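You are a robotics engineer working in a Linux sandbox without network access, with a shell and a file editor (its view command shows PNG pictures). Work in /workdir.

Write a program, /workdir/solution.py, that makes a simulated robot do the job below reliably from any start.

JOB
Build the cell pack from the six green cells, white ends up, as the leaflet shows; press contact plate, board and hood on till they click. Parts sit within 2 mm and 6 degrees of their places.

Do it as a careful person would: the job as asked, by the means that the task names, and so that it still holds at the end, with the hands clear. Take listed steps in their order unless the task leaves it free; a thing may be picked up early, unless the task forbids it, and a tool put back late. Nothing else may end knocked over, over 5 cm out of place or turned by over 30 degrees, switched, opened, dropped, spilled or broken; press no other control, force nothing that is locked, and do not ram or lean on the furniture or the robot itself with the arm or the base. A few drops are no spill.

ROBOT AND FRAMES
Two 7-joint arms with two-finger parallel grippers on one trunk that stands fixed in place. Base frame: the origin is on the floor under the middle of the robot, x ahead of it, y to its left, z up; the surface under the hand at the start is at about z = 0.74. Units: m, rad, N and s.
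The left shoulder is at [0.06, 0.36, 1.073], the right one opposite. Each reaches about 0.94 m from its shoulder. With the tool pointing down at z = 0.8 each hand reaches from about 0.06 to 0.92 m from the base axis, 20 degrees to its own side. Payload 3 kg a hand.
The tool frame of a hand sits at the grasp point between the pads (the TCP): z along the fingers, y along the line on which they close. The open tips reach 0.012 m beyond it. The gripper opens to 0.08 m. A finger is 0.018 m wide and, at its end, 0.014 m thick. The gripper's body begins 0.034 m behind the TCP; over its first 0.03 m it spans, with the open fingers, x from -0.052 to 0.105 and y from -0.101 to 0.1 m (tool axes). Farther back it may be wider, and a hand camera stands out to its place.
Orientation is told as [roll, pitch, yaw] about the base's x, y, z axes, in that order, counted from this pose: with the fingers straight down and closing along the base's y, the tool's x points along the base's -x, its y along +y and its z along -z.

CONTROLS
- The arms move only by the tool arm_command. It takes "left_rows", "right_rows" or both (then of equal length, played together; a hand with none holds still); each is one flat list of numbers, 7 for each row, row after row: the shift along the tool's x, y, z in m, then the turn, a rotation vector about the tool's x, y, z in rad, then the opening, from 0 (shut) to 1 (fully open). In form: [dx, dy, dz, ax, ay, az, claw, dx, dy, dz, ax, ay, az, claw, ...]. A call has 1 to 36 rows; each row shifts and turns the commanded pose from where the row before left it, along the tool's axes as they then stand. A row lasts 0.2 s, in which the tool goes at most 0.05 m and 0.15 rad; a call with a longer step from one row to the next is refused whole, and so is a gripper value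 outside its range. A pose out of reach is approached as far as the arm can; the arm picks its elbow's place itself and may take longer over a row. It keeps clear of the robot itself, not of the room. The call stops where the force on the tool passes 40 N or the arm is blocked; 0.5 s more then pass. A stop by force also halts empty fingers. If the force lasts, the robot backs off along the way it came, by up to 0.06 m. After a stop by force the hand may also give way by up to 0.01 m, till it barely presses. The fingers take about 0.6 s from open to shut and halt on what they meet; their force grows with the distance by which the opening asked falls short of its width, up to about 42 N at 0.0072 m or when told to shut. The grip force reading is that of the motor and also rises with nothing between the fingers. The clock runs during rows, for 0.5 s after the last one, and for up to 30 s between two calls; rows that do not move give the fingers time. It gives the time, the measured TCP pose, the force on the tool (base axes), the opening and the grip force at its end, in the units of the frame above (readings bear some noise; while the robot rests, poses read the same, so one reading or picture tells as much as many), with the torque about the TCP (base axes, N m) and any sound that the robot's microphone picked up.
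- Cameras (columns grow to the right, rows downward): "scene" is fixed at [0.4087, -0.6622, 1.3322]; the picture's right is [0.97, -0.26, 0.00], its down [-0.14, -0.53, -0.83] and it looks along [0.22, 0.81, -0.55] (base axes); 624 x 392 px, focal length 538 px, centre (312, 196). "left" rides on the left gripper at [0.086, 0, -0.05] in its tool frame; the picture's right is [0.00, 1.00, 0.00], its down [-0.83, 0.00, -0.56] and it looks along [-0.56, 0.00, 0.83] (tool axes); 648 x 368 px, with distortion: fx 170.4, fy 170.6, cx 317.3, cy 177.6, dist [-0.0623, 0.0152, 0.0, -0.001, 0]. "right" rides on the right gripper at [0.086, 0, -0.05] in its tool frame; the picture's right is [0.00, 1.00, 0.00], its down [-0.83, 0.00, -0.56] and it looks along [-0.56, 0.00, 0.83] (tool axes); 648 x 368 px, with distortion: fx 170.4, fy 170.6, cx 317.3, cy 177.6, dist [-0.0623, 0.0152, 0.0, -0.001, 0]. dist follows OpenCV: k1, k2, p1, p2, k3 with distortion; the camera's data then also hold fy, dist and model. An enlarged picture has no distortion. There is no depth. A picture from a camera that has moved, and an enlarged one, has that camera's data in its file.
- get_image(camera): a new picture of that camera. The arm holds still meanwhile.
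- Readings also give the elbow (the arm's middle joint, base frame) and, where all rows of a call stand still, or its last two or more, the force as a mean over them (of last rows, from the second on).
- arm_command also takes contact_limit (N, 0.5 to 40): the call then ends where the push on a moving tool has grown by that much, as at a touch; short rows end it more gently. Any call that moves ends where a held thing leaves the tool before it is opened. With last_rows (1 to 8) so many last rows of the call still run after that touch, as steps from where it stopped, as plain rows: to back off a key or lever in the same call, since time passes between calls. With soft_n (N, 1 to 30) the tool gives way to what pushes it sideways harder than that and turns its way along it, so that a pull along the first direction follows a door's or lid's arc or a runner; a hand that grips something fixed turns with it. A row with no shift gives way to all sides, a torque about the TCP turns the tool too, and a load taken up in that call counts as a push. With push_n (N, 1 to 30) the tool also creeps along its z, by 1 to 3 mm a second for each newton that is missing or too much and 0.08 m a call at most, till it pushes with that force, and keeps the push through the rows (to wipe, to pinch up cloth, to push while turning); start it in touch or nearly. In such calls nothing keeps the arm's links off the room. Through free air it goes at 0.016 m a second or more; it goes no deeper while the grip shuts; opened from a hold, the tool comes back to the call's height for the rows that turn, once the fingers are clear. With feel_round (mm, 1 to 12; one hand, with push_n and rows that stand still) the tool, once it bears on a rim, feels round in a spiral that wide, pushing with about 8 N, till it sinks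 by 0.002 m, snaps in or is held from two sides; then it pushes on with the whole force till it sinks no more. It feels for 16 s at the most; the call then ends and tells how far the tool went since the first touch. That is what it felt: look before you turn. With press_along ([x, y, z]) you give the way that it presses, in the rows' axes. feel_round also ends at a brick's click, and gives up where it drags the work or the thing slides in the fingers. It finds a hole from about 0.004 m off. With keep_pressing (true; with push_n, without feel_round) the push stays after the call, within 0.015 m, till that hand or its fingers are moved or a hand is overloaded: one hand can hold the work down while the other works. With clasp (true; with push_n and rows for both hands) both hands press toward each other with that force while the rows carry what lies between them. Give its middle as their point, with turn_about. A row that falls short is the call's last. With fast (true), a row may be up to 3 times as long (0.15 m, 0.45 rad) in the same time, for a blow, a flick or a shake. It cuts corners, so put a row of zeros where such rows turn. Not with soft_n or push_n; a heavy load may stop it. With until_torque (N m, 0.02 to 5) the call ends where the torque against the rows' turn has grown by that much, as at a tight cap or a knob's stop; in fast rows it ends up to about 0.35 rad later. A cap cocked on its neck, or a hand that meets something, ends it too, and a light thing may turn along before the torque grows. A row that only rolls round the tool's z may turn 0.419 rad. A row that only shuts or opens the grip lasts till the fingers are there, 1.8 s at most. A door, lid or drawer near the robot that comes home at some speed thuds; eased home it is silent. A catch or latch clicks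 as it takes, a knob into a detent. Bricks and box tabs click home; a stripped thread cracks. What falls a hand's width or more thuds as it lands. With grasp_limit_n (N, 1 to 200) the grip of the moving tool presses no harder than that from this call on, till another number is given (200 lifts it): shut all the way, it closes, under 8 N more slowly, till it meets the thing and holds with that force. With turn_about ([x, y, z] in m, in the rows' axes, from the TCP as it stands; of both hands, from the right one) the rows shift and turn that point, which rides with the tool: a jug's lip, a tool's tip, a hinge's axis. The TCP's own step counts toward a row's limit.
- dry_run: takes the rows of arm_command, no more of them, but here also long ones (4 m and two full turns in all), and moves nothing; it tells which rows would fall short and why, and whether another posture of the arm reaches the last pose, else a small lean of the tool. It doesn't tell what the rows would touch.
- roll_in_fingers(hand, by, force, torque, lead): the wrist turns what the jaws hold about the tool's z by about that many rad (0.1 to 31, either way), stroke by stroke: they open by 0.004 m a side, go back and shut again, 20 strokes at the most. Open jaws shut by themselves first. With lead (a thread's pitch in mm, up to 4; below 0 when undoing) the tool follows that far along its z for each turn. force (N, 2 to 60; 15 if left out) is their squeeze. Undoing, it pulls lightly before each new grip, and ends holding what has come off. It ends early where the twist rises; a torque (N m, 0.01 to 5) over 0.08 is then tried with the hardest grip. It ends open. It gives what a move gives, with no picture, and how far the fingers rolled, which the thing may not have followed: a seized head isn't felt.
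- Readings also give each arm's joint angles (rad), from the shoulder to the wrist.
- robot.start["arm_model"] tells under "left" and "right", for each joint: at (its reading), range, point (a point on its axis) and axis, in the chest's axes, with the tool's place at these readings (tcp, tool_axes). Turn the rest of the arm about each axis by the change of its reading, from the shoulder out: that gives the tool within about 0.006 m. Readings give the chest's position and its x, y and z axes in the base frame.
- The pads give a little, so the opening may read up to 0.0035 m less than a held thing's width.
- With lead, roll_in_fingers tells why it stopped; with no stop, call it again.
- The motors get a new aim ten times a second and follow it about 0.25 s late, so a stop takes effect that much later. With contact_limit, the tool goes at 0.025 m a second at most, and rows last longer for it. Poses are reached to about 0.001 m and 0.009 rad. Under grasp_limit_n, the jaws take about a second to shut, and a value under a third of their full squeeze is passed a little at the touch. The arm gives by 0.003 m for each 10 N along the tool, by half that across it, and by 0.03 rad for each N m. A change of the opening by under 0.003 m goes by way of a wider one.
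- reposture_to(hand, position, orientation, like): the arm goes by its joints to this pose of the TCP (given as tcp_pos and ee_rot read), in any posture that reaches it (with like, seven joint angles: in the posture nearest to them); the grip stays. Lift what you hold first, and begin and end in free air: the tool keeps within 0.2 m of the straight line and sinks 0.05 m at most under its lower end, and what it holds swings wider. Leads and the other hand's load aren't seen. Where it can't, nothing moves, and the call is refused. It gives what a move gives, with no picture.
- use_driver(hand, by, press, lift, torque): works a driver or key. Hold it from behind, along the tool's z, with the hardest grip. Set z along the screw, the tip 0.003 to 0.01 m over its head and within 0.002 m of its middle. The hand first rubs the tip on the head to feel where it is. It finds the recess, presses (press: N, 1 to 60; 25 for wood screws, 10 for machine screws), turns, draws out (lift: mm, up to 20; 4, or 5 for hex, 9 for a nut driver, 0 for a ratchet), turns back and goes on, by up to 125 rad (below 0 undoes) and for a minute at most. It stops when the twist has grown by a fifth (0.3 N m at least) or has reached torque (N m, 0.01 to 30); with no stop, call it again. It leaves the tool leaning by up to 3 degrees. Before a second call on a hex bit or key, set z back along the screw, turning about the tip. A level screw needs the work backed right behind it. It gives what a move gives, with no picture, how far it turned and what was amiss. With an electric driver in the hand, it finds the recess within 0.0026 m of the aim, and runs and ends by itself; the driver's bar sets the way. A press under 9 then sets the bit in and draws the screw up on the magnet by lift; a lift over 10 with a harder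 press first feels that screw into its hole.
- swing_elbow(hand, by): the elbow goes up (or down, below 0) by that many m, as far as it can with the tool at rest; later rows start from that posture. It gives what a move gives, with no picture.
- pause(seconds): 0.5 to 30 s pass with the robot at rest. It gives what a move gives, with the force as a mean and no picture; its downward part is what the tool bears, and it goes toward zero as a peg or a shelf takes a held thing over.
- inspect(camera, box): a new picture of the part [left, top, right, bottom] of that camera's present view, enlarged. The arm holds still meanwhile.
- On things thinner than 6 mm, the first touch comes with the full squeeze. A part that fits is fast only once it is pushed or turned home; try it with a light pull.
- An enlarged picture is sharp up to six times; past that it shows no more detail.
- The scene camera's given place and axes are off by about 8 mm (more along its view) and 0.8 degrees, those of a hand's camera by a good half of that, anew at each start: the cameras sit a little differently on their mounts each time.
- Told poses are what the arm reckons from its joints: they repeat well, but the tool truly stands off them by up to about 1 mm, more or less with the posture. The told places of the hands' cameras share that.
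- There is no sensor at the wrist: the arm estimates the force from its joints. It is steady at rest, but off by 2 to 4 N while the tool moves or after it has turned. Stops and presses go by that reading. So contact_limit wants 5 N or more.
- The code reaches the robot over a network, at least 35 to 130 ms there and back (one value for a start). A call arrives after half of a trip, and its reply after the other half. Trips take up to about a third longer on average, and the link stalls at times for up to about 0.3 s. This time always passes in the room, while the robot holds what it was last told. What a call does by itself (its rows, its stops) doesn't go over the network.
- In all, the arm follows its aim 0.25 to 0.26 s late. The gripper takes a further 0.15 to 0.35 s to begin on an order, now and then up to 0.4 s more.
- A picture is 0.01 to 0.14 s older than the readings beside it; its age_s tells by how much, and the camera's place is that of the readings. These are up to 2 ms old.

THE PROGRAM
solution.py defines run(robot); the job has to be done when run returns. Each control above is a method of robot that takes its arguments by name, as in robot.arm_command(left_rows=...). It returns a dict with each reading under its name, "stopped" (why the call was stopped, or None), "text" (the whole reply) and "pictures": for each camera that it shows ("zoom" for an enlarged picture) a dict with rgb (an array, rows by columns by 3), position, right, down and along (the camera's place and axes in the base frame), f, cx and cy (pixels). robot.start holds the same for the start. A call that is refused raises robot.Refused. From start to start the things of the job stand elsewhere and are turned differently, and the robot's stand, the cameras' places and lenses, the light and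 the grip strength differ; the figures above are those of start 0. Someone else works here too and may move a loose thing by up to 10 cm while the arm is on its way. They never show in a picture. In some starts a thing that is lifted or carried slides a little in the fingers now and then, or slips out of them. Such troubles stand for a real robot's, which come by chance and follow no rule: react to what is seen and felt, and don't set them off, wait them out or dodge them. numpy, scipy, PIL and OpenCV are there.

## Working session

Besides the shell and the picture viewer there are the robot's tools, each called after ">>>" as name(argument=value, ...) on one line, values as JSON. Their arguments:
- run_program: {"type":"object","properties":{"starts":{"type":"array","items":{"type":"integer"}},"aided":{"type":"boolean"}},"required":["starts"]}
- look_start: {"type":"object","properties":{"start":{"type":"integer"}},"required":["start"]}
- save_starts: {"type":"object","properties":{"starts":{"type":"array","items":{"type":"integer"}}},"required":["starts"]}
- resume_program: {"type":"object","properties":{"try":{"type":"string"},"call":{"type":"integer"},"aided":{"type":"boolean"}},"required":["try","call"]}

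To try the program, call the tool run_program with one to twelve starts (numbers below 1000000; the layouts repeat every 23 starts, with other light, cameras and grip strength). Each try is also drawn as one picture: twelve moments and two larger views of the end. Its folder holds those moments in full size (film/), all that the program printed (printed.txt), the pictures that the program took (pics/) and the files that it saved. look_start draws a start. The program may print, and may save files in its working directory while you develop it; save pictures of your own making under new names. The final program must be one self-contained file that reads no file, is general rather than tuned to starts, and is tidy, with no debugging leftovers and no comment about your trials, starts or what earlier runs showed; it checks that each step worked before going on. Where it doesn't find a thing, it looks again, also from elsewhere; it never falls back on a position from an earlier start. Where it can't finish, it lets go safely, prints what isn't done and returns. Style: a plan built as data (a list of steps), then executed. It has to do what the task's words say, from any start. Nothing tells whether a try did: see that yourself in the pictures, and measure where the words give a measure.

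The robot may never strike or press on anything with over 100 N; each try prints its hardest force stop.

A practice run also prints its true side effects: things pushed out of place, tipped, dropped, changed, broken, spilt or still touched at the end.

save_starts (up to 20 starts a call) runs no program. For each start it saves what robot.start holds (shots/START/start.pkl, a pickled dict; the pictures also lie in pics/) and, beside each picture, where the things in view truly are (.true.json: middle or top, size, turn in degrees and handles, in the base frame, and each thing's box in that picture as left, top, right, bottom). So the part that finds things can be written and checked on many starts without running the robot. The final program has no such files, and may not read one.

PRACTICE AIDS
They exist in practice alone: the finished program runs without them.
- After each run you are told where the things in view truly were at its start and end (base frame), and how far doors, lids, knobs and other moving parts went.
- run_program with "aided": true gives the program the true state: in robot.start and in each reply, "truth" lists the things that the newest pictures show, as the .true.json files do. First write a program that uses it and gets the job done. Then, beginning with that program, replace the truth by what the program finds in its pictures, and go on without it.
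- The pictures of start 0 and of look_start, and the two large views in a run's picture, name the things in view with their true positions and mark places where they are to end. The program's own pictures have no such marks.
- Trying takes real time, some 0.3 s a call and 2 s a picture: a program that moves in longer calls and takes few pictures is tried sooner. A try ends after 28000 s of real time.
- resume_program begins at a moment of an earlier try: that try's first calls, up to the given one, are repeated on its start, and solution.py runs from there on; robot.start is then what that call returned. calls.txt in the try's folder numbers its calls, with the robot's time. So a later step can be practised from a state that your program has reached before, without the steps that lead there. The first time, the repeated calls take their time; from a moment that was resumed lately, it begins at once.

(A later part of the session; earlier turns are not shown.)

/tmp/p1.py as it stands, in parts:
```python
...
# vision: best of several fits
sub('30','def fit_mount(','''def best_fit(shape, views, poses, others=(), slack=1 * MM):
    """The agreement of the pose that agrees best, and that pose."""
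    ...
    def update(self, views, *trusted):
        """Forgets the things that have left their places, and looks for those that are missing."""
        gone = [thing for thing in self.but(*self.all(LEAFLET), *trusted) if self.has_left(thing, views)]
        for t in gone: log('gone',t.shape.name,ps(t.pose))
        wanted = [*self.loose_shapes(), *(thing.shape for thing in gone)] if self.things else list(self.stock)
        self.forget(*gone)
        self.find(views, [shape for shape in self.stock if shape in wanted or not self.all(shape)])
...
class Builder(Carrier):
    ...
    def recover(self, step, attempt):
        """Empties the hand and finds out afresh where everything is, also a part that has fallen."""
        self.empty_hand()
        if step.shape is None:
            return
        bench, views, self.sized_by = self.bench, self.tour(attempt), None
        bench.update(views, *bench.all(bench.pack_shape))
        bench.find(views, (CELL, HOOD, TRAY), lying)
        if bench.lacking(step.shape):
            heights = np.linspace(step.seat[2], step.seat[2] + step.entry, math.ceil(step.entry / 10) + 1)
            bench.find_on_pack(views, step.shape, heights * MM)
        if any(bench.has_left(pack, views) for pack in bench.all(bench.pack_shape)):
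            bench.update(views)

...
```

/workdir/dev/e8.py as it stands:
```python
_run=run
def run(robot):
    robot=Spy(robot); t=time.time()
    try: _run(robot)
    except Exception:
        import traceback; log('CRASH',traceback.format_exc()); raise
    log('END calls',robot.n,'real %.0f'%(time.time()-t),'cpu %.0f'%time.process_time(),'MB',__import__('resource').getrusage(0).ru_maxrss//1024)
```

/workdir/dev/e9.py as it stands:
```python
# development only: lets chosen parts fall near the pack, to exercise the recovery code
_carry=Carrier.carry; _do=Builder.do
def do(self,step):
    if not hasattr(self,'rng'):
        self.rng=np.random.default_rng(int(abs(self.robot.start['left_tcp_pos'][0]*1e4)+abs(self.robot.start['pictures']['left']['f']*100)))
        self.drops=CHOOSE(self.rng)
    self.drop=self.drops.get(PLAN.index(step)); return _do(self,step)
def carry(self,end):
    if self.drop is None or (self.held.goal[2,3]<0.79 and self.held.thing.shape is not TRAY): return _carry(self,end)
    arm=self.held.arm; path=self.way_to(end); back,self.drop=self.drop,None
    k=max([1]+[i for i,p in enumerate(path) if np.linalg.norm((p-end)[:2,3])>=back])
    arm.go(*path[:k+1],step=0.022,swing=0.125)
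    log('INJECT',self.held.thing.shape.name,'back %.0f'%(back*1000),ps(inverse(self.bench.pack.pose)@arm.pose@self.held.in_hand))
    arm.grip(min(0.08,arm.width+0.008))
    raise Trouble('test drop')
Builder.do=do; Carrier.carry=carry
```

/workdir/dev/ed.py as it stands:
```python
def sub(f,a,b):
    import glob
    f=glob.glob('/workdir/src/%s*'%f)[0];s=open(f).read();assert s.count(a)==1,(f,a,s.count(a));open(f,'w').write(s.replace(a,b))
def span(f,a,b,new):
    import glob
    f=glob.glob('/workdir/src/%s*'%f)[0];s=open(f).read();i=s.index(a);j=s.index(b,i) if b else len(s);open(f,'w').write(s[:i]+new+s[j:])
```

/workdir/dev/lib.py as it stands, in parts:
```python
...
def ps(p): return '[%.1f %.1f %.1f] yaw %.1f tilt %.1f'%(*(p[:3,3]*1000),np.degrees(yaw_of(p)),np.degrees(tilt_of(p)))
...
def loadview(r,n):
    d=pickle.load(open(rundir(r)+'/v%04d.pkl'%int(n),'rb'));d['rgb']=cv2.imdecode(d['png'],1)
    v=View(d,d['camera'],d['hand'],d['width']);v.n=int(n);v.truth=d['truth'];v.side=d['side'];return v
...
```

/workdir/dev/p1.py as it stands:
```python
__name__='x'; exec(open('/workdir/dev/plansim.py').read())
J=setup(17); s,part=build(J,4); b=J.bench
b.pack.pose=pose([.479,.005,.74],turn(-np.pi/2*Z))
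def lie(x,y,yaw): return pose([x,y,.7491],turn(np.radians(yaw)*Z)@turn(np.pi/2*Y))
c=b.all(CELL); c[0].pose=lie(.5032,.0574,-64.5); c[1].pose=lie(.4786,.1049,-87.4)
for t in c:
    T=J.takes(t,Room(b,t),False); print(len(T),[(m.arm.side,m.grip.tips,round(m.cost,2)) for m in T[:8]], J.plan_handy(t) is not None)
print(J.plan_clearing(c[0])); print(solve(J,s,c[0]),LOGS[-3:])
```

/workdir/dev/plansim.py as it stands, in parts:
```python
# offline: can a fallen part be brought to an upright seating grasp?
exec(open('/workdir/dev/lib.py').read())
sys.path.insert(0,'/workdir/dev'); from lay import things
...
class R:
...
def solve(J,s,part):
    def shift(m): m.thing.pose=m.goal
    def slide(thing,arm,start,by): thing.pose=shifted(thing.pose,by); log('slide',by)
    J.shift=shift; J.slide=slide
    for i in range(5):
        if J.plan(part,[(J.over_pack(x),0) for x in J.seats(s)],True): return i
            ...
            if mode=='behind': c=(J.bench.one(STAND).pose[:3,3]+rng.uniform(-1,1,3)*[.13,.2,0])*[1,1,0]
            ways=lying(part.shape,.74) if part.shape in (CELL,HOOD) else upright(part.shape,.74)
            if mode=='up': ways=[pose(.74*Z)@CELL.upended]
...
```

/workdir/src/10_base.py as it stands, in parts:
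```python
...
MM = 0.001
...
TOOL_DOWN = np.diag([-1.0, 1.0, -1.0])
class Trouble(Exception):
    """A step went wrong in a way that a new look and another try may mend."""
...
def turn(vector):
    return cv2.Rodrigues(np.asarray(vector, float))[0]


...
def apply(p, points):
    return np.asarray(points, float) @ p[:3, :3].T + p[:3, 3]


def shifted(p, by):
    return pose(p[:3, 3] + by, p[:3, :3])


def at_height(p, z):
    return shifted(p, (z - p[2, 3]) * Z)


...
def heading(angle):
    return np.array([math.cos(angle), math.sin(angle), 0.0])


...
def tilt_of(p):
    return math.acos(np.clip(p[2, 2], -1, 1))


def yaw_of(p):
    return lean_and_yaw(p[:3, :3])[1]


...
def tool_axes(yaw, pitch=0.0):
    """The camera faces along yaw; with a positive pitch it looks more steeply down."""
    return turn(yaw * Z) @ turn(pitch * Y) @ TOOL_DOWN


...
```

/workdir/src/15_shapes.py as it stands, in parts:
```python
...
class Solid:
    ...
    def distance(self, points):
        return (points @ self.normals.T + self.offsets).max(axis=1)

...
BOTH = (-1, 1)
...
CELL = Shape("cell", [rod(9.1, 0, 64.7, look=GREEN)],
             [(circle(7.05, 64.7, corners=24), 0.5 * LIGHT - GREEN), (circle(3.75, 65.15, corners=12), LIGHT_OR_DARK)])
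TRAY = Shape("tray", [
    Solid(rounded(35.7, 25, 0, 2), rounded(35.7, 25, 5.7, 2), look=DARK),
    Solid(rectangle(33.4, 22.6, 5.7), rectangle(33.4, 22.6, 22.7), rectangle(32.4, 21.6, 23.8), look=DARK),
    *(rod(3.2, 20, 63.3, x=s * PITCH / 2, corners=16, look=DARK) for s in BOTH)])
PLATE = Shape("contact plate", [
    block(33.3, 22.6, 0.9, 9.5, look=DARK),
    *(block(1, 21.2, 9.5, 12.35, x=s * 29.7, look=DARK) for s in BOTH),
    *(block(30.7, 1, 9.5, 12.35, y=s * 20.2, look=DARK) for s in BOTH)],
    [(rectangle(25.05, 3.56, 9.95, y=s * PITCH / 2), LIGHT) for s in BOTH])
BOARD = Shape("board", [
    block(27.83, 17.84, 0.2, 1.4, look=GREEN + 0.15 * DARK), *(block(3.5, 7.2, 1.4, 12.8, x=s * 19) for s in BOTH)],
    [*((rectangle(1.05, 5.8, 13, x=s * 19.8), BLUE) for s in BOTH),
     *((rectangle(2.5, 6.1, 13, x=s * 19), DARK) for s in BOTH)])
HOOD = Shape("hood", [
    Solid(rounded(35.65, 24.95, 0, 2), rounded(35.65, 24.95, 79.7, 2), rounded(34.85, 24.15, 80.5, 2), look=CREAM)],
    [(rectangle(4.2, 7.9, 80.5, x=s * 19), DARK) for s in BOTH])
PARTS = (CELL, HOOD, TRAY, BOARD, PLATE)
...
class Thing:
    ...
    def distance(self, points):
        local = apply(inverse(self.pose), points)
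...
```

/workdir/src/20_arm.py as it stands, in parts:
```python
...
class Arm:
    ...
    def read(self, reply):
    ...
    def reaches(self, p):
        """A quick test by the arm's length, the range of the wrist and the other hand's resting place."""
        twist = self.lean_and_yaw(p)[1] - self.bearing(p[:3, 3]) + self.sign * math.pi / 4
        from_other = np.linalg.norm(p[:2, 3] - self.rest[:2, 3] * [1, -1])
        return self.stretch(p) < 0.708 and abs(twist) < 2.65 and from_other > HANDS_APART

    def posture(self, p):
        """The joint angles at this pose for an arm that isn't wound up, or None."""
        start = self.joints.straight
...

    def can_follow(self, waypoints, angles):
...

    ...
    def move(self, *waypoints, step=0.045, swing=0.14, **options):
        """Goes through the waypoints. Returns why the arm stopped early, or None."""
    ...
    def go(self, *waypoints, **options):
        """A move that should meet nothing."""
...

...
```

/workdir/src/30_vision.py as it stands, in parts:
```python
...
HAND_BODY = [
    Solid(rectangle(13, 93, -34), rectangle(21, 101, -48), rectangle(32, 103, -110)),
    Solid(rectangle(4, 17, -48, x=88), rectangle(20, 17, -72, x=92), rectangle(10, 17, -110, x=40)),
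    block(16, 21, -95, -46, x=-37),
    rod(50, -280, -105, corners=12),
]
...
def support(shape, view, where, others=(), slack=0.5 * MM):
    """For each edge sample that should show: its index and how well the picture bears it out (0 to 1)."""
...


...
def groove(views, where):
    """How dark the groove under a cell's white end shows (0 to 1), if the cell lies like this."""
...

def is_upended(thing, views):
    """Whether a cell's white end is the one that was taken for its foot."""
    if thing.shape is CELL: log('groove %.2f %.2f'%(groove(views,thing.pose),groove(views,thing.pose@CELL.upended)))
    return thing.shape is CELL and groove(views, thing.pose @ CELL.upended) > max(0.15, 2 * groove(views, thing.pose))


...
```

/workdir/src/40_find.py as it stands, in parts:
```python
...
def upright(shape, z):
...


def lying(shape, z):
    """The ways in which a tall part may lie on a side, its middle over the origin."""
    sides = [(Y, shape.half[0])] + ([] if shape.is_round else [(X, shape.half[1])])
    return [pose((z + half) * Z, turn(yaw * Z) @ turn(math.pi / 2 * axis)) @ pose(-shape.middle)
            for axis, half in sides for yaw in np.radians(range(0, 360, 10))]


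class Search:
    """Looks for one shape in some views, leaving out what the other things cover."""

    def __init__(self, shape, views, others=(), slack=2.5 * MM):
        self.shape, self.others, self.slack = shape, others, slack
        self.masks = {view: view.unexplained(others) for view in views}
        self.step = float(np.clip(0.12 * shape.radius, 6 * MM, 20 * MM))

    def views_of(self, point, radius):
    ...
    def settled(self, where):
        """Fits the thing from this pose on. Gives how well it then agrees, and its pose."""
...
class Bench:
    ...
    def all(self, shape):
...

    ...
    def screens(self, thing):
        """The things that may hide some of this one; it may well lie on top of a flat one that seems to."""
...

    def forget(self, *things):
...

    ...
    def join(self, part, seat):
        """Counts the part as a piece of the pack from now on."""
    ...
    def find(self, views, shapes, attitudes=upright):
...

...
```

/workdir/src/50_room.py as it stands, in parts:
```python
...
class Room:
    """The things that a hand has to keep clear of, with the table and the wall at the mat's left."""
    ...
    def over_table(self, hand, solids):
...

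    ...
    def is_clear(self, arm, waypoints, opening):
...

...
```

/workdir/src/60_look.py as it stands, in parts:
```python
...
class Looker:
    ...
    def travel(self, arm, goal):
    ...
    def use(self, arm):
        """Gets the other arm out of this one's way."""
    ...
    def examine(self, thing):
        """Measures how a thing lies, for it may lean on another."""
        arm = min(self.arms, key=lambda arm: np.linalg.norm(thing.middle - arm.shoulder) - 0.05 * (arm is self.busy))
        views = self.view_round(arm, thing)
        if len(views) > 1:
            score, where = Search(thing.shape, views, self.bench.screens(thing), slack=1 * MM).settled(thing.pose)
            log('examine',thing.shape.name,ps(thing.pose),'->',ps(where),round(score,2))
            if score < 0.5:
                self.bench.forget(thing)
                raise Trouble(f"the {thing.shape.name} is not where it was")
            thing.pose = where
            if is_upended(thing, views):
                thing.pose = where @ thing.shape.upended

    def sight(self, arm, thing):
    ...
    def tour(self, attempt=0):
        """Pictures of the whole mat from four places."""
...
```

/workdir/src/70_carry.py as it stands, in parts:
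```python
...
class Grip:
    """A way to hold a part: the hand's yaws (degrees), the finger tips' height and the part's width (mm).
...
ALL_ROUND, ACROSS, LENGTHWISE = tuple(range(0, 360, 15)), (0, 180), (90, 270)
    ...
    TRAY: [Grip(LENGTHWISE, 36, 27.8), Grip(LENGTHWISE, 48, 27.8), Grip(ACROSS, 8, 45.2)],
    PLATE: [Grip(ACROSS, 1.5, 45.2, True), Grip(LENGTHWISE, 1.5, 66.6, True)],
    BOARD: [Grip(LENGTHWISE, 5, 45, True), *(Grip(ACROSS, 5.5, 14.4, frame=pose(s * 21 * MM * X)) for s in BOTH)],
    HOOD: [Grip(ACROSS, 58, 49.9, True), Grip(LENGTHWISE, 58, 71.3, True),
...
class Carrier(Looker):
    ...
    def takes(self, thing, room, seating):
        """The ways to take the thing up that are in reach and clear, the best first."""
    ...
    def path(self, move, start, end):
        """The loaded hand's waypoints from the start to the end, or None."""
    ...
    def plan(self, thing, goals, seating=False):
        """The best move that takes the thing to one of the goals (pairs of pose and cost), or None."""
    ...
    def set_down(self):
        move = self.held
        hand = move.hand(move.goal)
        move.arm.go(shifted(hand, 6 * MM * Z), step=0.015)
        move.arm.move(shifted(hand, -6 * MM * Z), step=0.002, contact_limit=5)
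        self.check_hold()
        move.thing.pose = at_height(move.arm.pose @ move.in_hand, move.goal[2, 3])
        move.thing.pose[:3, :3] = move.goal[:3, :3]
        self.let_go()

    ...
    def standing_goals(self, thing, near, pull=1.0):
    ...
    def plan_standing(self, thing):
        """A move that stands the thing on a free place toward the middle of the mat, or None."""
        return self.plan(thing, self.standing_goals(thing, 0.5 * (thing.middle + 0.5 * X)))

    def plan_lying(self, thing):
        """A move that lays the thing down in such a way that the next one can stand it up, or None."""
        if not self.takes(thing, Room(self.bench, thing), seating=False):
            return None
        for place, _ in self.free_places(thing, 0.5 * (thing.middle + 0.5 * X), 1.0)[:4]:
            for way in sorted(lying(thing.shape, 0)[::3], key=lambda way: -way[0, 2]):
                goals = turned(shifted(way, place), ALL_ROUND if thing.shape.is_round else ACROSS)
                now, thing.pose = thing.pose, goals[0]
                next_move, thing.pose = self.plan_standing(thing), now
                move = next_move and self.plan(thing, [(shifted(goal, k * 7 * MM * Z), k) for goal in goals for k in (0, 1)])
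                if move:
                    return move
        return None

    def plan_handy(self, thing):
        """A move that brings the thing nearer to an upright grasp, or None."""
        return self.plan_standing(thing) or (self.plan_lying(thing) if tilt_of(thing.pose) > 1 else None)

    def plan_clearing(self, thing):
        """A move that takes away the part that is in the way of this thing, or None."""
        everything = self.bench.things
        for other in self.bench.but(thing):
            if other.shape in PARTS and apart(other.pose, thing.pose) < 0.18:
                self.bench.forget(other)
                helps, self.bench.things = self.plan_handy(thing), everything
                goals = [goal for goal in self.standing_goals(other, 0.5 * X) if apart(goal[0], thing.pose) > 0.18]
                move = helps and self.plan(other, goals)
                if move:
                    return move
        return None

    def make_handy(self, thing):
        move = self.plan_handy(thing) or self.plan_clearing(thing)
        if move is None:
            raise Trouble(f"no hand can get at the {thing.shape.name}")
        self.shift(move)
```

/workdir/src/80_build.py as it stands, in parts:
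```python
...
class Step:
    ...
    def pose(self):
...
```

```bash
cd /workdir && cat > /tmp/e.py <<'E'
import sys; sys.path.insert(0,'/workdir/dev'); from ed import *
span('40','def lying(','class Search','''def resting(shape, yaw, lean, z):
    """The pose of a thing that leans so (rotation vector, degrees), its middle over the origin, its lowest point at z."""
    way = pose(axes=turn(math.radians(yaw) * Z) @ turn(np.radians(lean))) @ pose(-shape.middle)
    return shifted(way, (z - apply(way, shape.corners)[:, 2].min()) * Z)


def lying(shape, z):
    """The ways in which a part may lie after a fall."""
    leans = {CELL: [90 * Y], PLATE: [180 * X, 90 * X], BOARD: [180 * X, 133 * X]}.get(shape, [90 * Y, 90 * X])
    return [resting(shape, yaw, lean, z) for lean in leans for yaw in range(0, 360, 10)]


''')
span('30','def is_upended','def fit_mount','''def marking(shape, views, where):
    """How well the marks on the thing's top are borne out (0 to 1); middling if they face away."""
    index, borne = map(np.concatenate, zip(*(support(shape, view, where, slack=1 * MM) for view in views)))
    return borne[shape.is_mark[index]].mean() if shape.is_mark[index].any() else 0.5


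def is_upended(shape, views, where):
    """Whether the part's top is what was taken for its foot; the outline alone doesn't tell."""
    other_way = where @ shape.upended
    if shape is CELL: log('groove %.2f %.2f'%(groove(views,where),groove(views,other_way)))
    if shape is PLATE: log('marking %.2f %.2f'%(marking(shape,views,where),marking(shape,views,other_way)))
    if shape is CELL:
        return groove(views, other_way) > max(0.15, 2 * groove(views, where))
    return shape is PLATE and marking(shape, views, other_way) > marking(shape, views, where)


''')
sub('60','''            score, where = Search(thing.shape, views, self.bench.screens(thing), slack=1 * MM).settled(thing.pose)
''','''            search = Search(thing.shape, views, self.bench.screens(thing), slack=1 * MM)
            score, where = search.settled(thing.pose)
            if is_upended(thing.shape, views, where):
                score, where = search.settled(where @ thing.shape.upended)
''')
sub('60','''            thing.pose = where
            if is_upended(thing, views):
                thing.pose = where @ thing.shape.upended
''','''            thing.pose = where
''')
sub('60','''        if is_upended(thing, views):
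            thing.pose = where @ thing.shape.upended
''','''        if thing.shape is CELL and is_upended(CELL, views, where):
            thing.pose = where @ CELL.upended
''')
sub('20','''        from_other = np.linalg.norm(p[:2, 3] - self.rest[:2, 3] * [1, -1])
''','''        from_other = np.linalg.norm(apply(p, [0 * Z, -0.12 * Z])[:, :2] - self.rest[:2, 3] * [1, -1], axis=1).min()
''')
sub('70','''Grip(LENGTHWISE, 1.5, 66.6, True)],''','''Grip(LENGTHWISE, 1.5, 66.6, True),
            *(Grip(ACROSS, 2, 45.2, frame=PLATE.upended @ pose(s * 22 * MM * X)) for s in BOTH)],''')
sub('70','''frame=pose(s * 21 * MM * X)) for s in BOTH)],''','''frame=pose(s * 21 * MM * X)) for s in BOTH),
            *(Grip(ACROSS, 2, 35.7, frame=BOARD.upended @ pose(s * 18 * MM * X)) for s in BOTH),
            Grip(LENGTHWISE, 3, 55.7, frame=BOARD.upended)],''')
sub('70','''        return self.plan(thing, self.standing_goals(thing, 0.5 * (thing.middle + 0.5 * X)))
''','''        goals = self.standing_goals(thing, 0.5 * (thing.middle + 0.5 * X))
        if thing.shape in (PLATE, BOARD) and tilt_of(thing.pose) > 2:
            # The wrist can't turn a flat part all the way over, but far enough for it to tip onto its foot.
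            leans = [sign * lean for sign in BOTH for lean in (78 * Y, 65 * X, 40 * X)]
            goals = [(goal @ resting(thing.shape, 0, lean, rise * MM), cost + 0.1 * rise + 0.01 * np.abs(lean).sum())
                     for goal, cost in goals for lean in leans for rise in (0, 6, 12)]
        return self.plan(thing, goals)
''')
sub('70','''                move = helps and self.plan(other, goals)
''','''                move = helps and (self.plan(other, goals) or self.plan_lying(other))
''')
sub('70','''        if not self.takes(thing, Room(self.bench, thing), seating=False):''','''        if tilt_of(thing.pose) < 1 or not self.takes(thing, Room(self.bench, thing), seating=False):''')
sub('70','''(self.plan_lying(thing) if tilt_of(thing.pose) > 1 else None)''','''self.plan_lying(thing)''')
sub('70','''A move that lays the thing down in such a way''','''A move that lays a fallen thing down in such a way''')
sub('70','''        move.arm.move(shifted(hand, -6 * MM * Z), step=0.002, contact_limit=5)
''','''        leeway = np.clip(Room(self.bench).over_table(hand, HAND_BODY), -6 * MM, 6 * MM)
        move.arm.move(shifted(hand, -leeway * Z), step=0.002, contact_limit=5)
''')
sub('70','''get at the {thing.shape.name}")
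        self.shift(move)
''','''get at the {thing.shape.name}")
        self.shift(move)
        if 0.1 < tilt_of(move.goal) < 1.5:
            self.bench.forget(move.thing)
            self.bench.update(self.tour())
''')
sub('80','bench.find(views, (CELL, HOOD, TRAY), lying)','bench.find(views, PARTS, lying)')
s=open('/workdir/dev/plansim.py').read()
s=s.replace("ways=lying(part.shape,.74) if part.shape in (CELL,HOOD) else upright(part.shape,.74)","ways=lying(part.shape,.74)")
s=s.replace("    def shift(m): m.thing.pose=m.goal\n","""    def shift(m):
        if 0.1<tilt_of(m.goal)<1.5: m.goal=pose([*m.goal[:2,3],.74],turn(yaw_of(m.goal)*Z))
        m.thing.pose=m.goal
""")
open('/workdir/dev/plansim.py','w').write(s)
E
python /tmp/e.py; python dev/p1.py | tail -1 | cut -c1-50; cat > dev/m1.py <<'E'
exec(open('/workdir/dev/lib.py').read())
out=[]
def log(*a): out.append(a[0][8:12])
for f in sorted(glob.glob('/workdir/runs/0[12][01689]_start*/log.txt')):
    r=f.split('/')[-2].replace('start',''); L=open(f).read().split('\n')
    for i,l in enumerate(L):
        m=re.match(r'examine contact plate .*-> \[(.*?)\] yaw (\S+)',l)
        if m:
            V=[loadview(r,re.match(r'  #(\d+)',x)[1]) for x in L[i-4:i] if 'look' in x][-2:]
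            out.append(r[1:]); is_upended(PLATE,V,pose(np.array(m[1].split(),float)*MM,turn(np.radians(float(m[2]))*Z)))
print(' '.join(out))
E
python dev/m1.py; (timeout 500 python dev/plansim.py plate 30 > /tmp/a.txt & timeout 500 python dev/plansim.py board 30 > /tmp/b.txt; wait); cat /tmp/a.txt /tmp/b.txt
```

```text
3 ['plan cell right 1.5 65.1 from [517.1 28.2 755.
16_19 1.00 16_3 0.92 16_3 1.00 16_7 0.78 16_7 1.00 16_7 1.00 18_1 1.00 18_11 1.00 18_12 1.00 18_13 1.00 18_14 0.96 18_14 1.00 18_21 1.00 18_5 1.00 18_8 1.00 18_8 1.00 18_8 1.00 19_27 1.00 19_29 1.00 19_31 1.00 19_31 1.00 19_31 1.00 19_32 1.00 19_34 1.00 19_38 1.00 19_38 1.00 19_39 1.00 20_33 0.98 20_34 1.00 20_34 1.00 20_40 1.00 20_41 1.00 20_43 1.00 20_45 1.00 20_46 1.00 21_12 1.00 21_14 0.94 21_14 1.00 21_21 1.00 21_21 0.20 21_21 0.09 21_21 0.19 21_21 0.17 21_21 0.20 21_3 0.93 21_3 1.00 21_43 1.00 21_45 1.00 21_5 1.00 21_5 0.29 21_5 0.17 21_5 0.25
0 6 -1 0 [402.7 -114.1 762.6] yaw 160.0 tilt 90.0 gap 22 pack
3 6 -1 0 [344.8 -1.5 762.6] yaw 50.0 tilt 90.0 gap 1 pack
7 6 -1 0 [512.6 -69.4 762.6] yaw -130.0 tilt 90.0 gap 7 pack
15 6 -1 0 [413.0 25.5 762.6] yaw -30.0 tilt 90.0 gap 14 pack
16 6 -1 0 [421.6 34.7 762.6] yaw 130.0 tilt 90.0 gap 4 pack
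18 6 -1 0 [447.4 69.1 762.6] yaw -60.0 tilt 90.0 gap 5 pack
22 6 -1 0 [376.8 -94.1 762.6] yaw -130.0 tilt 90.0 gap 32 pack
0 6 -1 0 [494.0 -59.4 752.4] yaw -100.0 tilt 180.0 gap 3 pack
3 6 -1 0 [401.3 56.9 762.6] yaw 10.0 tilt 90.0 gap 0 pack
plate {-1: 9, 1: 10, 2: 11} 3.0 s each
3 7 -1 0 [345.9 -2.5 754.0] yaw 50.0 tilt 133.0 gap 5 pack
9 7 -1 0 [423.1 -42.1 754.0] yaw -150.0 tilt 133.0 gap 2 pack
15 7 -1 0 [412.3 24.2 754.0] yaw -30.0 tilt 133.0 gap 13 pack
16 7 -1 0 [422.7 35.6 754.0] yaw 130.0 tilt 133.0 gap 7 pack
17 7 -1 70 [515.1 -115.2 754.0] yaw -60.0 tilt 133.0 gap 44 pack
18 7 -1 0 [446.1 68.4 754.0] yaw -60.0 tilt 133.0 gap 10 pack
board {-1: 6, 1: 11, 2: 13} 5.1 s each
```

```bash
cd /workdir && cat > /tmp/e.py <<'E'
import sys; sys.path.insert(0,'/workdir/dev'); from ed import *
span('70','    def make_handy',None,'''    def plan_push(self, thing):
        """An arm and the path of its shut fingers, down, along and up, to push the thing into the open; or None."""
        room, cloud = Room(self.bench, thing), thing.cloud[::3]
        ways = [heading(angle) for angle in np.radians(range(0, 360, 15))]
        gaps = np.array([[min(other.distance(cloud + far * MM * way) for other in room.things) for far in (12, 25, 45)]
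                         for way in ways])
        for k in [k for k in np.argsort(-gaps.sum(axis=1)) if gaps[k].min() > -3 * MM][:10]:
            behind = thing.middle + (((cloud - thing.middle) @ ways[k]).min() - 22 * MM) * ways[k]
            for pitch, yaw, arm in itertools.product((0, 0.5, -0.5), sorted(np.arange(-6, 7) / 3, key=abs), self.arms):
                start = at_height(pose(behind, tool_axes(yaw, pitch)), room.level + 18 * MM)
                path = [shifted(start, by) for by in (0.08 * Z, 0 * Z, 0.055 * ways[k], 0.05 * ways[k] + 0.08 * Z)]
                if (all(map(arm.reaches, path)) and room.is_clear(arm, path, 0)
                        and room.over_table(start, HAND_BODY) > 3 * MM and arm.can_follow(path, arm.posture(path[0]))):
                    log('push',thing.shape.name,arm.side,ps(start@pose(axes=TOOL_DOWN)),ways[k])
                    return arm, path
        return None

    def push(self, arm, path):
        self.use(arm)
        arm.opening = 0
        self.travel(arm, path[0])
        arm.move(*path[1:3], contact_limit=8)
        arm.go(at_height(arm.aim, path[3][2, 3]))

    def find_anew(self, thing):
        self.bench.forget(thing)
        views = self.tour()
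        self.bench.update(views)
        self.bench.find(views, PARTS, lying)

    def make_handy(self, thing):
        """Does one thing toward an upright grasp of this thing."""
        if move := self.plan_handy(thing) or self.plan_clearing(thing):
            self.shift(move)
            if 0.1 < tilt_of(move.goal) < 1.5:
                self.find_anew(move.thing)
        elif stroke := self.plan_push(thing):
            self.push(*stroke)
            self.find_anew(thing)
        else:
            raise Trouble(f"no hand can get at the {thing.shape.name}")
''')
s=open('/workdir/dev/plansim.py').read()
s=s.replace("""    def slide(thing,arm,start,by): thing.pose=shifted(thing.pose,by); log('slide',by)
    J.shift=shift; J.slide=slide
""","""    def push(arm,path): part.pose=shifted(part.pose,0.8*(path[2]-path[1])[:3,3])
    J.shift=shift; J.push=push; J.find_anew=lambda t:0
""")
open('/workdir/dev/plansim.py','w').write(s)
E
python /tmp/e.py; python -V; (timeout 560 sh -c 'python dev/plansim.py plate 30; python dev/plansim.py board 30' > /tmp/a.txt & timeout 560 python dev/plansim.py behind 92 > /tmp/b.txt; wait); cat /tmp/a.txt /tmp/b.txt
```

```text
Python 3.13.15
3 6 -1 0 [344.8 -1.5 762.6] yaw 50.0 tilt 90.0 gap 1 pack
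3 6 -1 0 [401.3 56.9 762.6] yaw 10.0 tilt 90.0 gap 0 pack
plate {-1: 2, 1: 10, 2: 12, 3: 4, 4: 2} 3.8 s each
3 7 -1 0 [345.9 -2.5 754.0] yaw 50.0 tilt 133.0 gap 5 pack
board {-1: 1, 1: 11, 2: 16, 3: 2} 5.2 s each
10 0 -1 0 [733.8 181.3 749.1] yaw 20.0 tilt 90.0 gap 9 cell stand
0 4 -1 0 [833.6 151.0 749.1] yaw 60.0 tilt 90.0 gap 16 leaflet
behind {-1: 2, 1: 17, 2: 66, 3: 6, 4: 1} 3.1 s each
```

```bash
cd /workdir && cat > dev/e9a.py <<'E'
def CHOOSE(r): return {8:r.uniform(0,.03),9:r.uniform(0,.03),10:r.uniform(0,.03)}
E
cat src/[0-9]*.py dev/spy.py dev/e9.py dev/e9a.py dev/e8.py > solution.py
```

```text
(no output)
```

>>> run_program(starts=[5,21,43,45,12,1])

```text
start 5: the program ran to its end; ended at 701 s after 449 calls; force stops 0; side effects: none; picture: runs/022_start5/film.png
truly, at the start (base frame, m): cell tray middle [0.692, 0.094, 0.772], turned -84.0 degrees; green cell middle [0.539, 0.323, 0.773], turned 35.0 degrees; green cell middle [0.848, 0.352, 0.773], turned -88.0 degrees; green cell middle [0.903, 0.288, 0.773], turned 162.0 degrees; green cell middle [0.585, 0.32, 0.773], turned 15.0 degrees; green cell middle [0.618, 0.108, 0.773], turned -127.0 degrees; green cell middle [0.495, 0.201, 0.773], turned -116.0 degrees; contact plate middle [0.589, -0.157, 0.746], turned -162.0 degrees; usb board middle [0.554, -0.011, 0.746], turned 43.0 degrees; case hood middle [0.677, -0.046, 0.78], turned -95.0 degrees; dead cell middle [0.686, 0.372, 0.778], turned -90.0 degrees; cell stand middle [0.71, 0.3, 0.749], turned -90.0 degrees; dead cell middle [0.734, 0.276, 0.778], turned -90.0 degrees; board rest middle [0.76, -0.025, 0.747], turned -90.0 degrees; leaflet middle [0.908, -0.008, 0.873], turned -92.0 degrees; battery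 cover middle [0.7, -0.386, 0.755], turned -90.0 degrees
truly, at the end (base frame, m): cell tray middle [0.451, 0.03, 0.772], turned -90.0 degrees; green cell middle [0.461, 0.008, 0.779], turned 35.0 degrees; green cell middle [0.44, 0.03, 0.779], turned -88.0 degrees; green cell middle [0.44, 0.009, 0.779], turned 163.0 degrees; green cell middle [0.44, 0.052, 0.779], turned 15.0 degrees; green cell middle [0.461, 0.03, 0.779], turned -128.0 degrees; green cell middle [0.462, 0.051, 0.779], turned -115.0 degrees; contact plate middle [0.451, 0.03, 0.81], turned 90.0 degrees; usb board middle [0.451, 0.03, 0.82], turned 90.0 degrees; case hood middle [0.451, 0.03, 0.786], turned -90.0 degrees; dead cell middle [0.686, 0.372, 0.778], turned -90.0 degrees; battery cover middle [0.7, -0.386, 0.755], turned -90.0 degrees; cell stand middle [0.71, 0.3, 0.749], turned -90.0 degrees; dead cell middle [0.734, 0.276, 0.778], turned -90.0 degrees; circuit board middle [0.7, -0.47, 0.755], turned -90.0 degrees; wide parts rest middle [0.7, -0.47, 0.746], turned -90.0 degrees
press the contact plate on: test drop
press the contact plate on: there is no free way for the contact plate
press the board on: test drop
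press the hood on: test drop
The cell pack is built.

start 21: the program ran to its end; ended at 674 s after 448 calls; force stops 0; side effects: none; picture: runs/022_start21/film.png
truly, at the start (base frame, m): cell tray middle [0.569, -0.011, 0.772], turned 102.0 degrees; green cell middle [0.485, 0.058, 0.773], turned 140.0 degrees; green cell middle [0.74, 0.102, 0.773], turned 5.0 degrees; green cell middle [0.591, 0.09, 0.773], turned 34.0 degrees; green cell middle [0.719, 0.429, 0.773], turned 81.0 degrees; green cell middle [0.746, 0.39, 0.773], turned 134.0 degrees; green cell middle [0.799, 0.34, 0.773], turned 111.0 degrees; contact plate middle [0.653, 0.031, 0.746], turned 178.0 degrees; usb board middle [0.776, 0.025, 0.746], turned 24.0 degrees; case hood middle [0.84, -0.21, 0.78], turned -8.0 degrees; dead cell middle [0.686, 0.322, 0.778], turned -90.0 degrees; board rest middle [0.76, -0.075, 0.747], turned -90.0 degrees; cell stand middle [0.71, 0.25, 0.749], turned -90.0 degrees; dead cell middle [0.734, 0.226, 0.778], turned -90.0 degrees
truly, at the end (base frame, m): cell tray middle [0.568, -0.061, 0.772], turned 95.0 degrees; green cell middle [0.577, -0.039, 0.779], turned 144.0 degrees; green cell middle [0.58, -0.082, 0.779], turned 10.0 degrees; green cell middle [0.579, -0.06, 0.779], turned 39.0 degrees; green cell middle [0.559, -0.083, 0.779], turned 26.0 degrees; green cell middle [0.557, -0.062, 0.779], turned 153.0 degrees; green cell middle [0.555, -0.04, 0.779], turned 115.0 degrees; contact plate middle [0.568, -0.061, 0.81], turned -85.0 degrees; usb board middle [0.568, -0.061, 0.82], turned 95.0 degrees; case hood middle [0.568, -0.061, 0.786], turned 95.0 degrees; dead cell middle [0.686, 0.322, 0.778],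 turned -90.0 degrees; battery cover middle [0.7, -0.436, 0.755], turned -90.0 degrees; cell stand middle [0.71, 0.25, 0.749], turned -90.0 degrees; dead cell middle [0.734, 0.226, 0.778], turned -90.0 degrees; wide parts rest middle [0.7, -0.52, 0.746], turned -90.0 degrees; circuit board middle [0.7, -0.52, 0.755], turned -90.0 degrees
press the contact plate on: test drop
press the contact plate on: the right hand stopped: the held thing left the tool
press the board on: test drop
press the hood on: the right hand stopped: the held thing left the tool
The cell pack is built.

start 43: the program ran to its end; ended at 1135 s after 720 calls; force stops 0; side effects: none; picture: runs/022_start43/film.png
truly, at the start (base frame, m): cell tray middle [0.515, 0.221, 0.772], turned -94.0 degrees; green cell middle [0.813, 0.275, 0.773], turned 178.0 degrees; green cell middle [0.682, 0.103, 0.773], turned 117.0 degrees; green cell middle [0.567, 0.145, 0.773], turned 174.0 degrees; green cell middle [0.519, 0.312, 0.773], turned 165.0 degrees; green cell middle [0.712, 0.05, 0.773], turned -132.0 degrees; green cell middle [0.704, 0.377, 0.773], turned 90.0 degrees; contact plate middle [0.602, -0.075, 0.746], turned 97.0 degrees; usb board middle [0.683, -0.025, 0.746], turned -15.0 degrees; case hood middle [0.704, -0.292, 0.78], turned 74.0 degrees; board rest middle [0.76, -0.075, 0.747], turned -90.0 degrees; dead cell middle [0.686, 0.322, 0.778], turned -90.0 degrees; dead cell middle [0.734, 0.226, 0.778], turned -90.0 degrees; cell stand middle [0.71, 0.25, 0.749], turned -90.0 degrees; leaflet middle [0.919, 0.035, 0.873], turned -91.0 degrees
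truly, at the end (base frame, m): cell tray middle [0.644, -0.061, 0.772], turned -94.0 degrees; green cell middle [0.633, -0.06, 0.779], turned 170.0 degrees; green cell middle [0.654, -0.061, 0.779], turned 112.0 degrees; green cell middle [0.656, -0.04, 0.779], turned 168.0 degrees; green cell middle [0.634, -0.038, 0.779], turned 160.0 degrees; green cell middle [0.653, -0.083, 0.779], turned -136.0 degrees; green cell middle [0.632, -0.081, 0.779], turned 85.0 degrees; contact plate middle [0.644, -0.061, 0.81], turned -94.0 degrees; usb board middle [0.644, -0.061, 0.82], turned 86.0 degrees; case hood middle [0.644, -0.061, 0.786], turned -94.0 degrees; dead cell middle [0.686, 0.322, 0.778], turned -90.0 degrees; battery cover middle [0.7, -0.436, 0.755], turned -90.0 degrees; cell stand middle [0.71, 0.25, 0.749], turned -90.0 degrees; dead cell middle [0.734, 0.226, 0.778], turned -90.0 degrees; wide parts rest middle [0.7, -0.52, 0.746], turned -90.0 degrees; circuit board middle [0.7, -0.52, 0.755], turned -90.0 degrees
press the contact plate on: test drop
press the contact plate on: the left hand stopped: the held thing left the tool
press the board on: the board is not where it was
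press the board on: test drop
press the hood on: the right hand stopped: the held thing left the tool
press the hood on: the left hand stopped: the held thing left the tool
press the hood on: the hood is not where it was
press the hood on: the left hand stopped: the held thing left the tool
press the hood on: the hood is not on its seat
press the hood on: the pack is not where it was
press the hood on: no pack is in sight
Not done: press the hood on

start 45: the program ran to its end; ended at 657 s after 444 calls; force stops 0; side effects: none; picture: runs/022_start45/film.png
truly, at the start (base frame, m): cell tray middle [0.556, 0.332, 0.772], turned -86.0 degrees; green cell middle [0.522, 0.059, 0.773], turned 34.0 degrees; green cell middle [0.692, 0.029, 0.773], turned 31.0 degrees; green cell middle [0.632, 0.127, 0.773], turned 4.0 degrees; green cell middle [0.652, 0.467, 0.773], turned -143.0 degrees; green cell middle [0.611, 0.396, 0.773], turned -100.0 degrees; green cell middle [0.631, 0.243, 0.773], turned 113.0 degrees; contact plate middle [0.556, -0.033, 0.746], turned -48.0 degrees; usb board middle [0.747, -0.161, 0.746], turned -84.0 degrees; case hood middle [0.66, -0.091, 0.78], turned 70.0 degrees; dead cell middle [0.686, 0.372, 0.778], turned -90.0 degrees; board rest middle [0.76, -0.025, 0.747], turned -90.0 degrees; dead cell middle [0.734, 0.276, 0.778], turned -90.0 degrees; cell stand middle [0.71, 0.3, 0.749], turned -90.0 degrees; battery cover middle [0.7, -0.386, 0.755], turned -90.0 degrees; leaflet middle [0.929, 0.11, 0.873], turned -90.0 degrees
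truly, at the end (base frame, m): cell tray middle [0.404, -0.001, 0.772], turned -88.0 degrees; green cell middle [0.414, 0.021, 0.779], turned 35.0 degrees; green cell middle [0.415, -0.022, 0.779], turned 31.0 degrees; green cell middle [0.414, 0.0, 0.779], turned 4.0 degrees; green cell middle [0.394, -0.023, 0.779], turned 171.0 degrees; green cell middle [0.393, -0.001, 0.779], turned -100.0 degrees; green cell middle [0.392, 0.02, 0.779], turned 114.0 degrees; contact plate middle [0.404, -0.001, 0.81], turned -88.0 degrees; usb board middle [0.404, -0.001, 0.82], turned -88.0 degrees; case hood middle [0.404, -0.001, 0.786], turned 91.0 degrees; dead cell middle [0.686, 0.372, 0.778], turned -90.0 degrees; battery cover middle [0.7, -0.386, 0.755], turned -90.0 degrees; cell stand middle [0.71, 0.3, 0.749], turned -90.0 degrees; dead cell middle [0.734, 0.276, 0.778], turned -90.0 degrees; circuit board middle [0.7, -0.47, 0.755], turned -90.0 degrees; wide parts rest middle [0.7, -0.47, 0.746], turned -90.0 degrees
press the contact plate on: test drop
press the contact plate on: the contact plate is not where it was
press the board on: test drop
press the board on: the pack is not where it was
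press the hood on: test drop
The cell pack is built.

start 12: the program ran to its end; ended at 666 s after 457 calls; force stops 0; side effects: none; picture: runs/022_start12/film.png
truly, at the start (base frame, m): cell tray middle [0.767, 0.07, 0.772], turned -81.0 degrees; green cell middle [0.705, 0.483, 0.773], turned -165.0 degrees; green cell middle [0.685, 0.144, 0.773], turned 104.0 degrees; green cell middle [0.599, 0.062, 0.773], turned 61.0 degrees; green cell middle [0.853, 0.477, 0.773], turned -149.0 degrees; green cell middle [0.64, 0.01, 0.773], turned 37.0 degrees; green cell middle [0.568, 0.247, 0.773], turned -177.0 degrees; contact plate middle [0.671, 0.07, 0.746], turned -12.0 degrees; usb board middle [0.616, -0.111, 0.746], turned -44.0 degrees; case hood middle [0.63, -0.194, 0.78], turned -166.0 degrees; dead cell middle [0.686, 0.372, 0.778], turned -90.0 degrees; board rest middle [0.76, -0.025, 0.747], turned -90.0 degrees; cell stand middle [0.71, 0.3, 0.749], turned -90.0 degrees; battery cover middle [0.7, -0.386, 0.755], turned -90.0 degrees; dead cell middle [0.734, 0.276, 0.778], turned -90.0 degrees; wide parts rest middle [0.7, -0.47, 0.746], turned -90.0 degrees
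truly, at the end (base frame, m): cell tray middle [0.469, -0.003, 0.772], turned -90.0 degrees; green cell middle [0.458, -0.003, 0.779], turned 121.0 degrees; green cell middle [0.479, -0.024, 0.779], turned 103.0 degrees; green cell middle [0.479, 0.018, 0.779], turned 61.0 degrees; green cell middle [0.458, -0.025, 0.779], turned -148.0 degrees; green cell middle [0.479, -0.003, 0.779], turned 36.0 degrees; green cell middle [0.458, 0.018, 0.779], turned -177.0 degrees; contact plate middle [0.469, -0.003, 0.81], turned -90.0 degrees; usb board middle [0.469, -0.003, 0.82], turned -90.0 degrees; case hood middle [0.469, -0.003, 0.786], turned -89.0 degrees; dead cell middle [0.686, 0.372, 0.778], turned -90.0 degrees; battery cover middle [0.7, -0.386, 0.755], turned -90.0 degrees; cell stand middle [0.71, 0.3, 0.749], turned -90.0 degrees; dead cell middle [0.734, 0.276, 0.778], turned -90.0 degrees; circuit board middle [0.7, -0.47, 0.755], turned -90.0 degrees; wide parts rest middle [0.7, -0.47, 0.746], turned -90.0 degrees
press the contact plate on: test drop
press the board on: test drop
press the hood on: test drop
The cell pack is built.

start 1: the program ran to its end; ended at 719 s after 497 calls; force stops 0; side effects: none; picture: runs/022_start1/film.png
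truly, at the start (base frame, m): cell tray middle [0.73, 0.058, 0.772], turned -50.0 degrees; green cell middle [0.839, 0.284, 0.773], turned 79.0 degrees; green cell middle [0.82, 0.383, 0.773], turned -156.0 degrees; green cell middle [0.839, 0.161, 0.773], turned 147.0 degrees; green cell middle [0.694, 0.376, 0.773], turned 133.0 degrees; green cell middle [0.636, 0.108, 0.773], turned -126.0 degrees; green cell middle [0.658, 0.186, 0.773], turned 137.0 degrees; contact plate middle [0.549, -0.021, 0.746], turned 57.0 degrees; usb board middle [0.756, -0.092, 0.749], turned -18.0 degrees; case hood middle [0.725, -0.197, 0.78], turned 64.0 degrees; dead cell middle [0.736, 0.322, 0.778], turned -90.0 degrees; board rest middle [0.815, -0.097, 0.747], turned -74.0 degrees; cell stand middle [0.76, 0.25, 0.749], turned -90.0 degrees; dead cell middle [0.784, 0.226, 0.778], turned -90.0 degrees
truly, at the end (base frame, m): cell tray middle [0.46, 0.041, 0.772], turned -91.0 degrees; green cell middle [0.45, 0.063, 0.779], turned 79.0 degrees; green cell middle [0.449, 0.042, 0.779], turned -157.0 degrees; green cell middle [0.449, 0.02, 0.779], turned 146.0 degrees; green cell middle [0.47, 0.02, 0.779], turned 132.0 degrees; green cell middle [0.471, 0.062, 0.779], turned -127.0 degrees; green cell middle [0.47, 0.041, 0.779], turned 136.0 degrees; contact plate middle [0.46, 0.041, 0.81], turned 89.0 degrees; usb board middle [0.517, 0.061, 0.746], turned -84.0 degrees; case hood middle [0.725, -0.197, 0.78], turned 64.0 degrees; dead cell middle [0.736, 0.322, 0.778], turned -90.0 degrees; battery cover middle [0.75, -0.436, 0.755], turned -90.0 degrees; cell stand middle [0.76, 0.25, 0.749], turned -90.0 degrees
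put cell 1 into the tray: a cell nearby seems to have moved
press the contact plate on: the contact plate is not where it was
press the contact plate on: test drop
press the board on: test drop
press the board on: the board is not where it was
press the board on: the board is not where it was
press the board on: the board is not where it was
press the board on: the board is not where it was
press the board on: the board is not where it was
press the board on: the board is not where it was
Not done: press the board on
Not done: press the hood on
```

```bash
cd /workdir && for f in runs/022_start*/log.txt; do echo "== $f"; awk '/^STEP press the con/{f=1} f' $f | grep '^INJECT\|^found\|^on pack\|^gone\|^CRASH\|^END\|^push' | cut -c1-130 | uniq | head -16; done
```

```text
== runs/022_start1/log.txt
found contact plate [599.0 15.8 740.0] yaw 54.3 tilt 0.0 0.92
INJECT contact plate back 25 [-63.6 23.3 92.4] yaw 175.0 tilt 0.3
found contact plate [483.1 102.4 751.5] yaw 82.7 tilt 21.3 0.87
INJECT board back 22 [-20.1 57.0 90.8] yaw -173.1 tilt 0.3
found board [517.1 61.0 740.0] yaw 95.8 tilt 0.0 0.84
found board [517.1 60.9 740.0] yaw 95.8 tilt 0.0 0.73
found board [517.0 61.0 740.0] yaw 95.9 tilt 0.0 0.85
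found board [517.1 61.0 740.0] yaw 96.0 tilt 0.0 0.81
found board [517.1 60.9 740.0] yaw 96.1 tilt 0.0 0.86
found board [517.1 61.1 740.0] yaw 95.8 tilt 0.0 0.71
END calls 497 real 854 cpu 86 MB 242
== runs/022_start12/log.txt
INJECT contact plate back 15 [71.0 21.0 93.3] yaw -173.3 tilt 0.3
found contact plate [478.8 -76.5 740.0] yaw 106.8 tilt 0.0 0.97
INJECT board back 9 [-41.7 56.7 91.0] yaw -173.2 tilt 0.4
found board [524.0 39.9 740.0] yaw 97.6 tilt 0.0 0.84
INJECT hood back 11 [-72.3 34.1 97.5] yaw 173.2 tilt 0.2
found hood [501.9 70.7 740.0] yaw 84.2 tilt 0.0 0.93
END calls 457 real 770 cpu 63 MB 241
== runs/022_start21/log.txt
INJECT contact plate back 6 [74.1 29.1 92.2] yaw 6.4 tilt 0.2
found contact plate [599.9 -133.7 740.0] yaw 106.8 tilt 0.0 0.92
found contact plate [407.4 -84.0 740.0] yaw 120.3 tilt 0.0 1.0
INJECT board back 11 [-15.2 72.5 91.0] yaw 173.2 tilt 0.0
found board [636.7 -40.9 740.0] yaw 86.9 tilt 0.0 0.84
found hood [634.6 -49.6 740.0] yaw 61.5 tilt 0.0 0.95
END calls 448 real 824 cpu 73 MB 237
== runs/022_start43/log.txt
INJECT contact plate back 22 [-84.1 44.4 92.1] yaw -179.2 tilt 0.3
found contact plate [522.7 80.2 762.6] yaw 95.3 tilt 90.0 0.95
found contact plate [609.2 77.0 740.0] yaw 102.5 tilt 0.0 0.99
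found board [633.6 14.8 740.0] yaw 170.6 tilt 0.0 0.89
INJECT board back 14 [-20.8 39.1 92.1] yaw -173.1 tilt 0.2
found board [568.2 80.6 740.0] yaw 138.8 tilt 0.0 0.87
found hood [435.7 115.9 764.9] yaw 50.9 tilt 90.0 0.94
found hood [222.2 -27.5 740.0] yaw 49.2 tilt 0.0 0.68
found hood [497.2 112.7 764.9] yaw 58.4 tilt 90.0 0.91
found hood [378.7 -135.3 764.9] yaw 101.6 tilt 90.0 0.93
found hood [483.6 -4.7 746.4] yaw 89.3 tilt 0.2 0.91
found hood [643.2 -62.1 745.9] yaw 85.7 tilt 0.3 0.89
gone pack [485.2 -4.5 738.9] yaw -91.0 tilt 0.0
END calls 720 real 1318 cpu 186 MB 245
== runs/022_start45/log.txt
INJECT contact plate back 12 [87.5 19.8 91.1] yaw -174.2 tilt 0.6
found contact plate [407.2 -84.4 740.0] yaw 92.6 tilt 0.0 0.97
found contact plate [465.2 -110.5 740.0] yaw 96.8 tilt 0.0 1.0
INJECT board back 19 [30.7 40.4 91.3] yaw -179.4 tilt 0.1
found board [426.9 -17.7 742.9] yaw 89.6 tilt 9.8 0.74
found board [564.6 148.1 740.0] yaw 90.7 tilt 0.0 0.82
gone pack [387.0 8.9 740.3] yaw -90.0 tilt 0.0
found pack [401.6 -1.4 740.0] yaw -88.4 tilt 0.0 0.8
INJECT hood back 14 [72.7 17.6 97.7] yaw 177.8 tilt 0.2
found hood [421.6 -75.3 740.0] yaw 89.7 tilt 0.0 0.83
END calls 444 real 828 cpu 94 MB 250
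== runs/022_start5/log.txt
INJECT contact plate back 5 [-58.2 19.2 93.9] yaw 174.3 tilt 0.1
found contact plate [474.2 147.3 752.3] yaw -112.0 tilt 180.0 1.0
found contact plate [568.7 150.8 752.3] yaw -112.0 tilt 180.0 0.95
found contact plate [573.1 157.1 740.0] yaw 120.3 tilt 0.0 0.98
INJECT board back 2 [-12.3 43.4 89.5] yaw -7.1 tilt 0.2
found board [513.5 -58.9 740.0] yaw 84.0 tilt 0.0 0.85
INJECT hood back 5 [-73.5 29.3 99.2] yaw 179.6 tilt 0.3
found hood [481.0 103.6 740.0] yaw 89.2 tilt 0.0 0.92
END calls 449 real 877 cpu 112 MB 241
```

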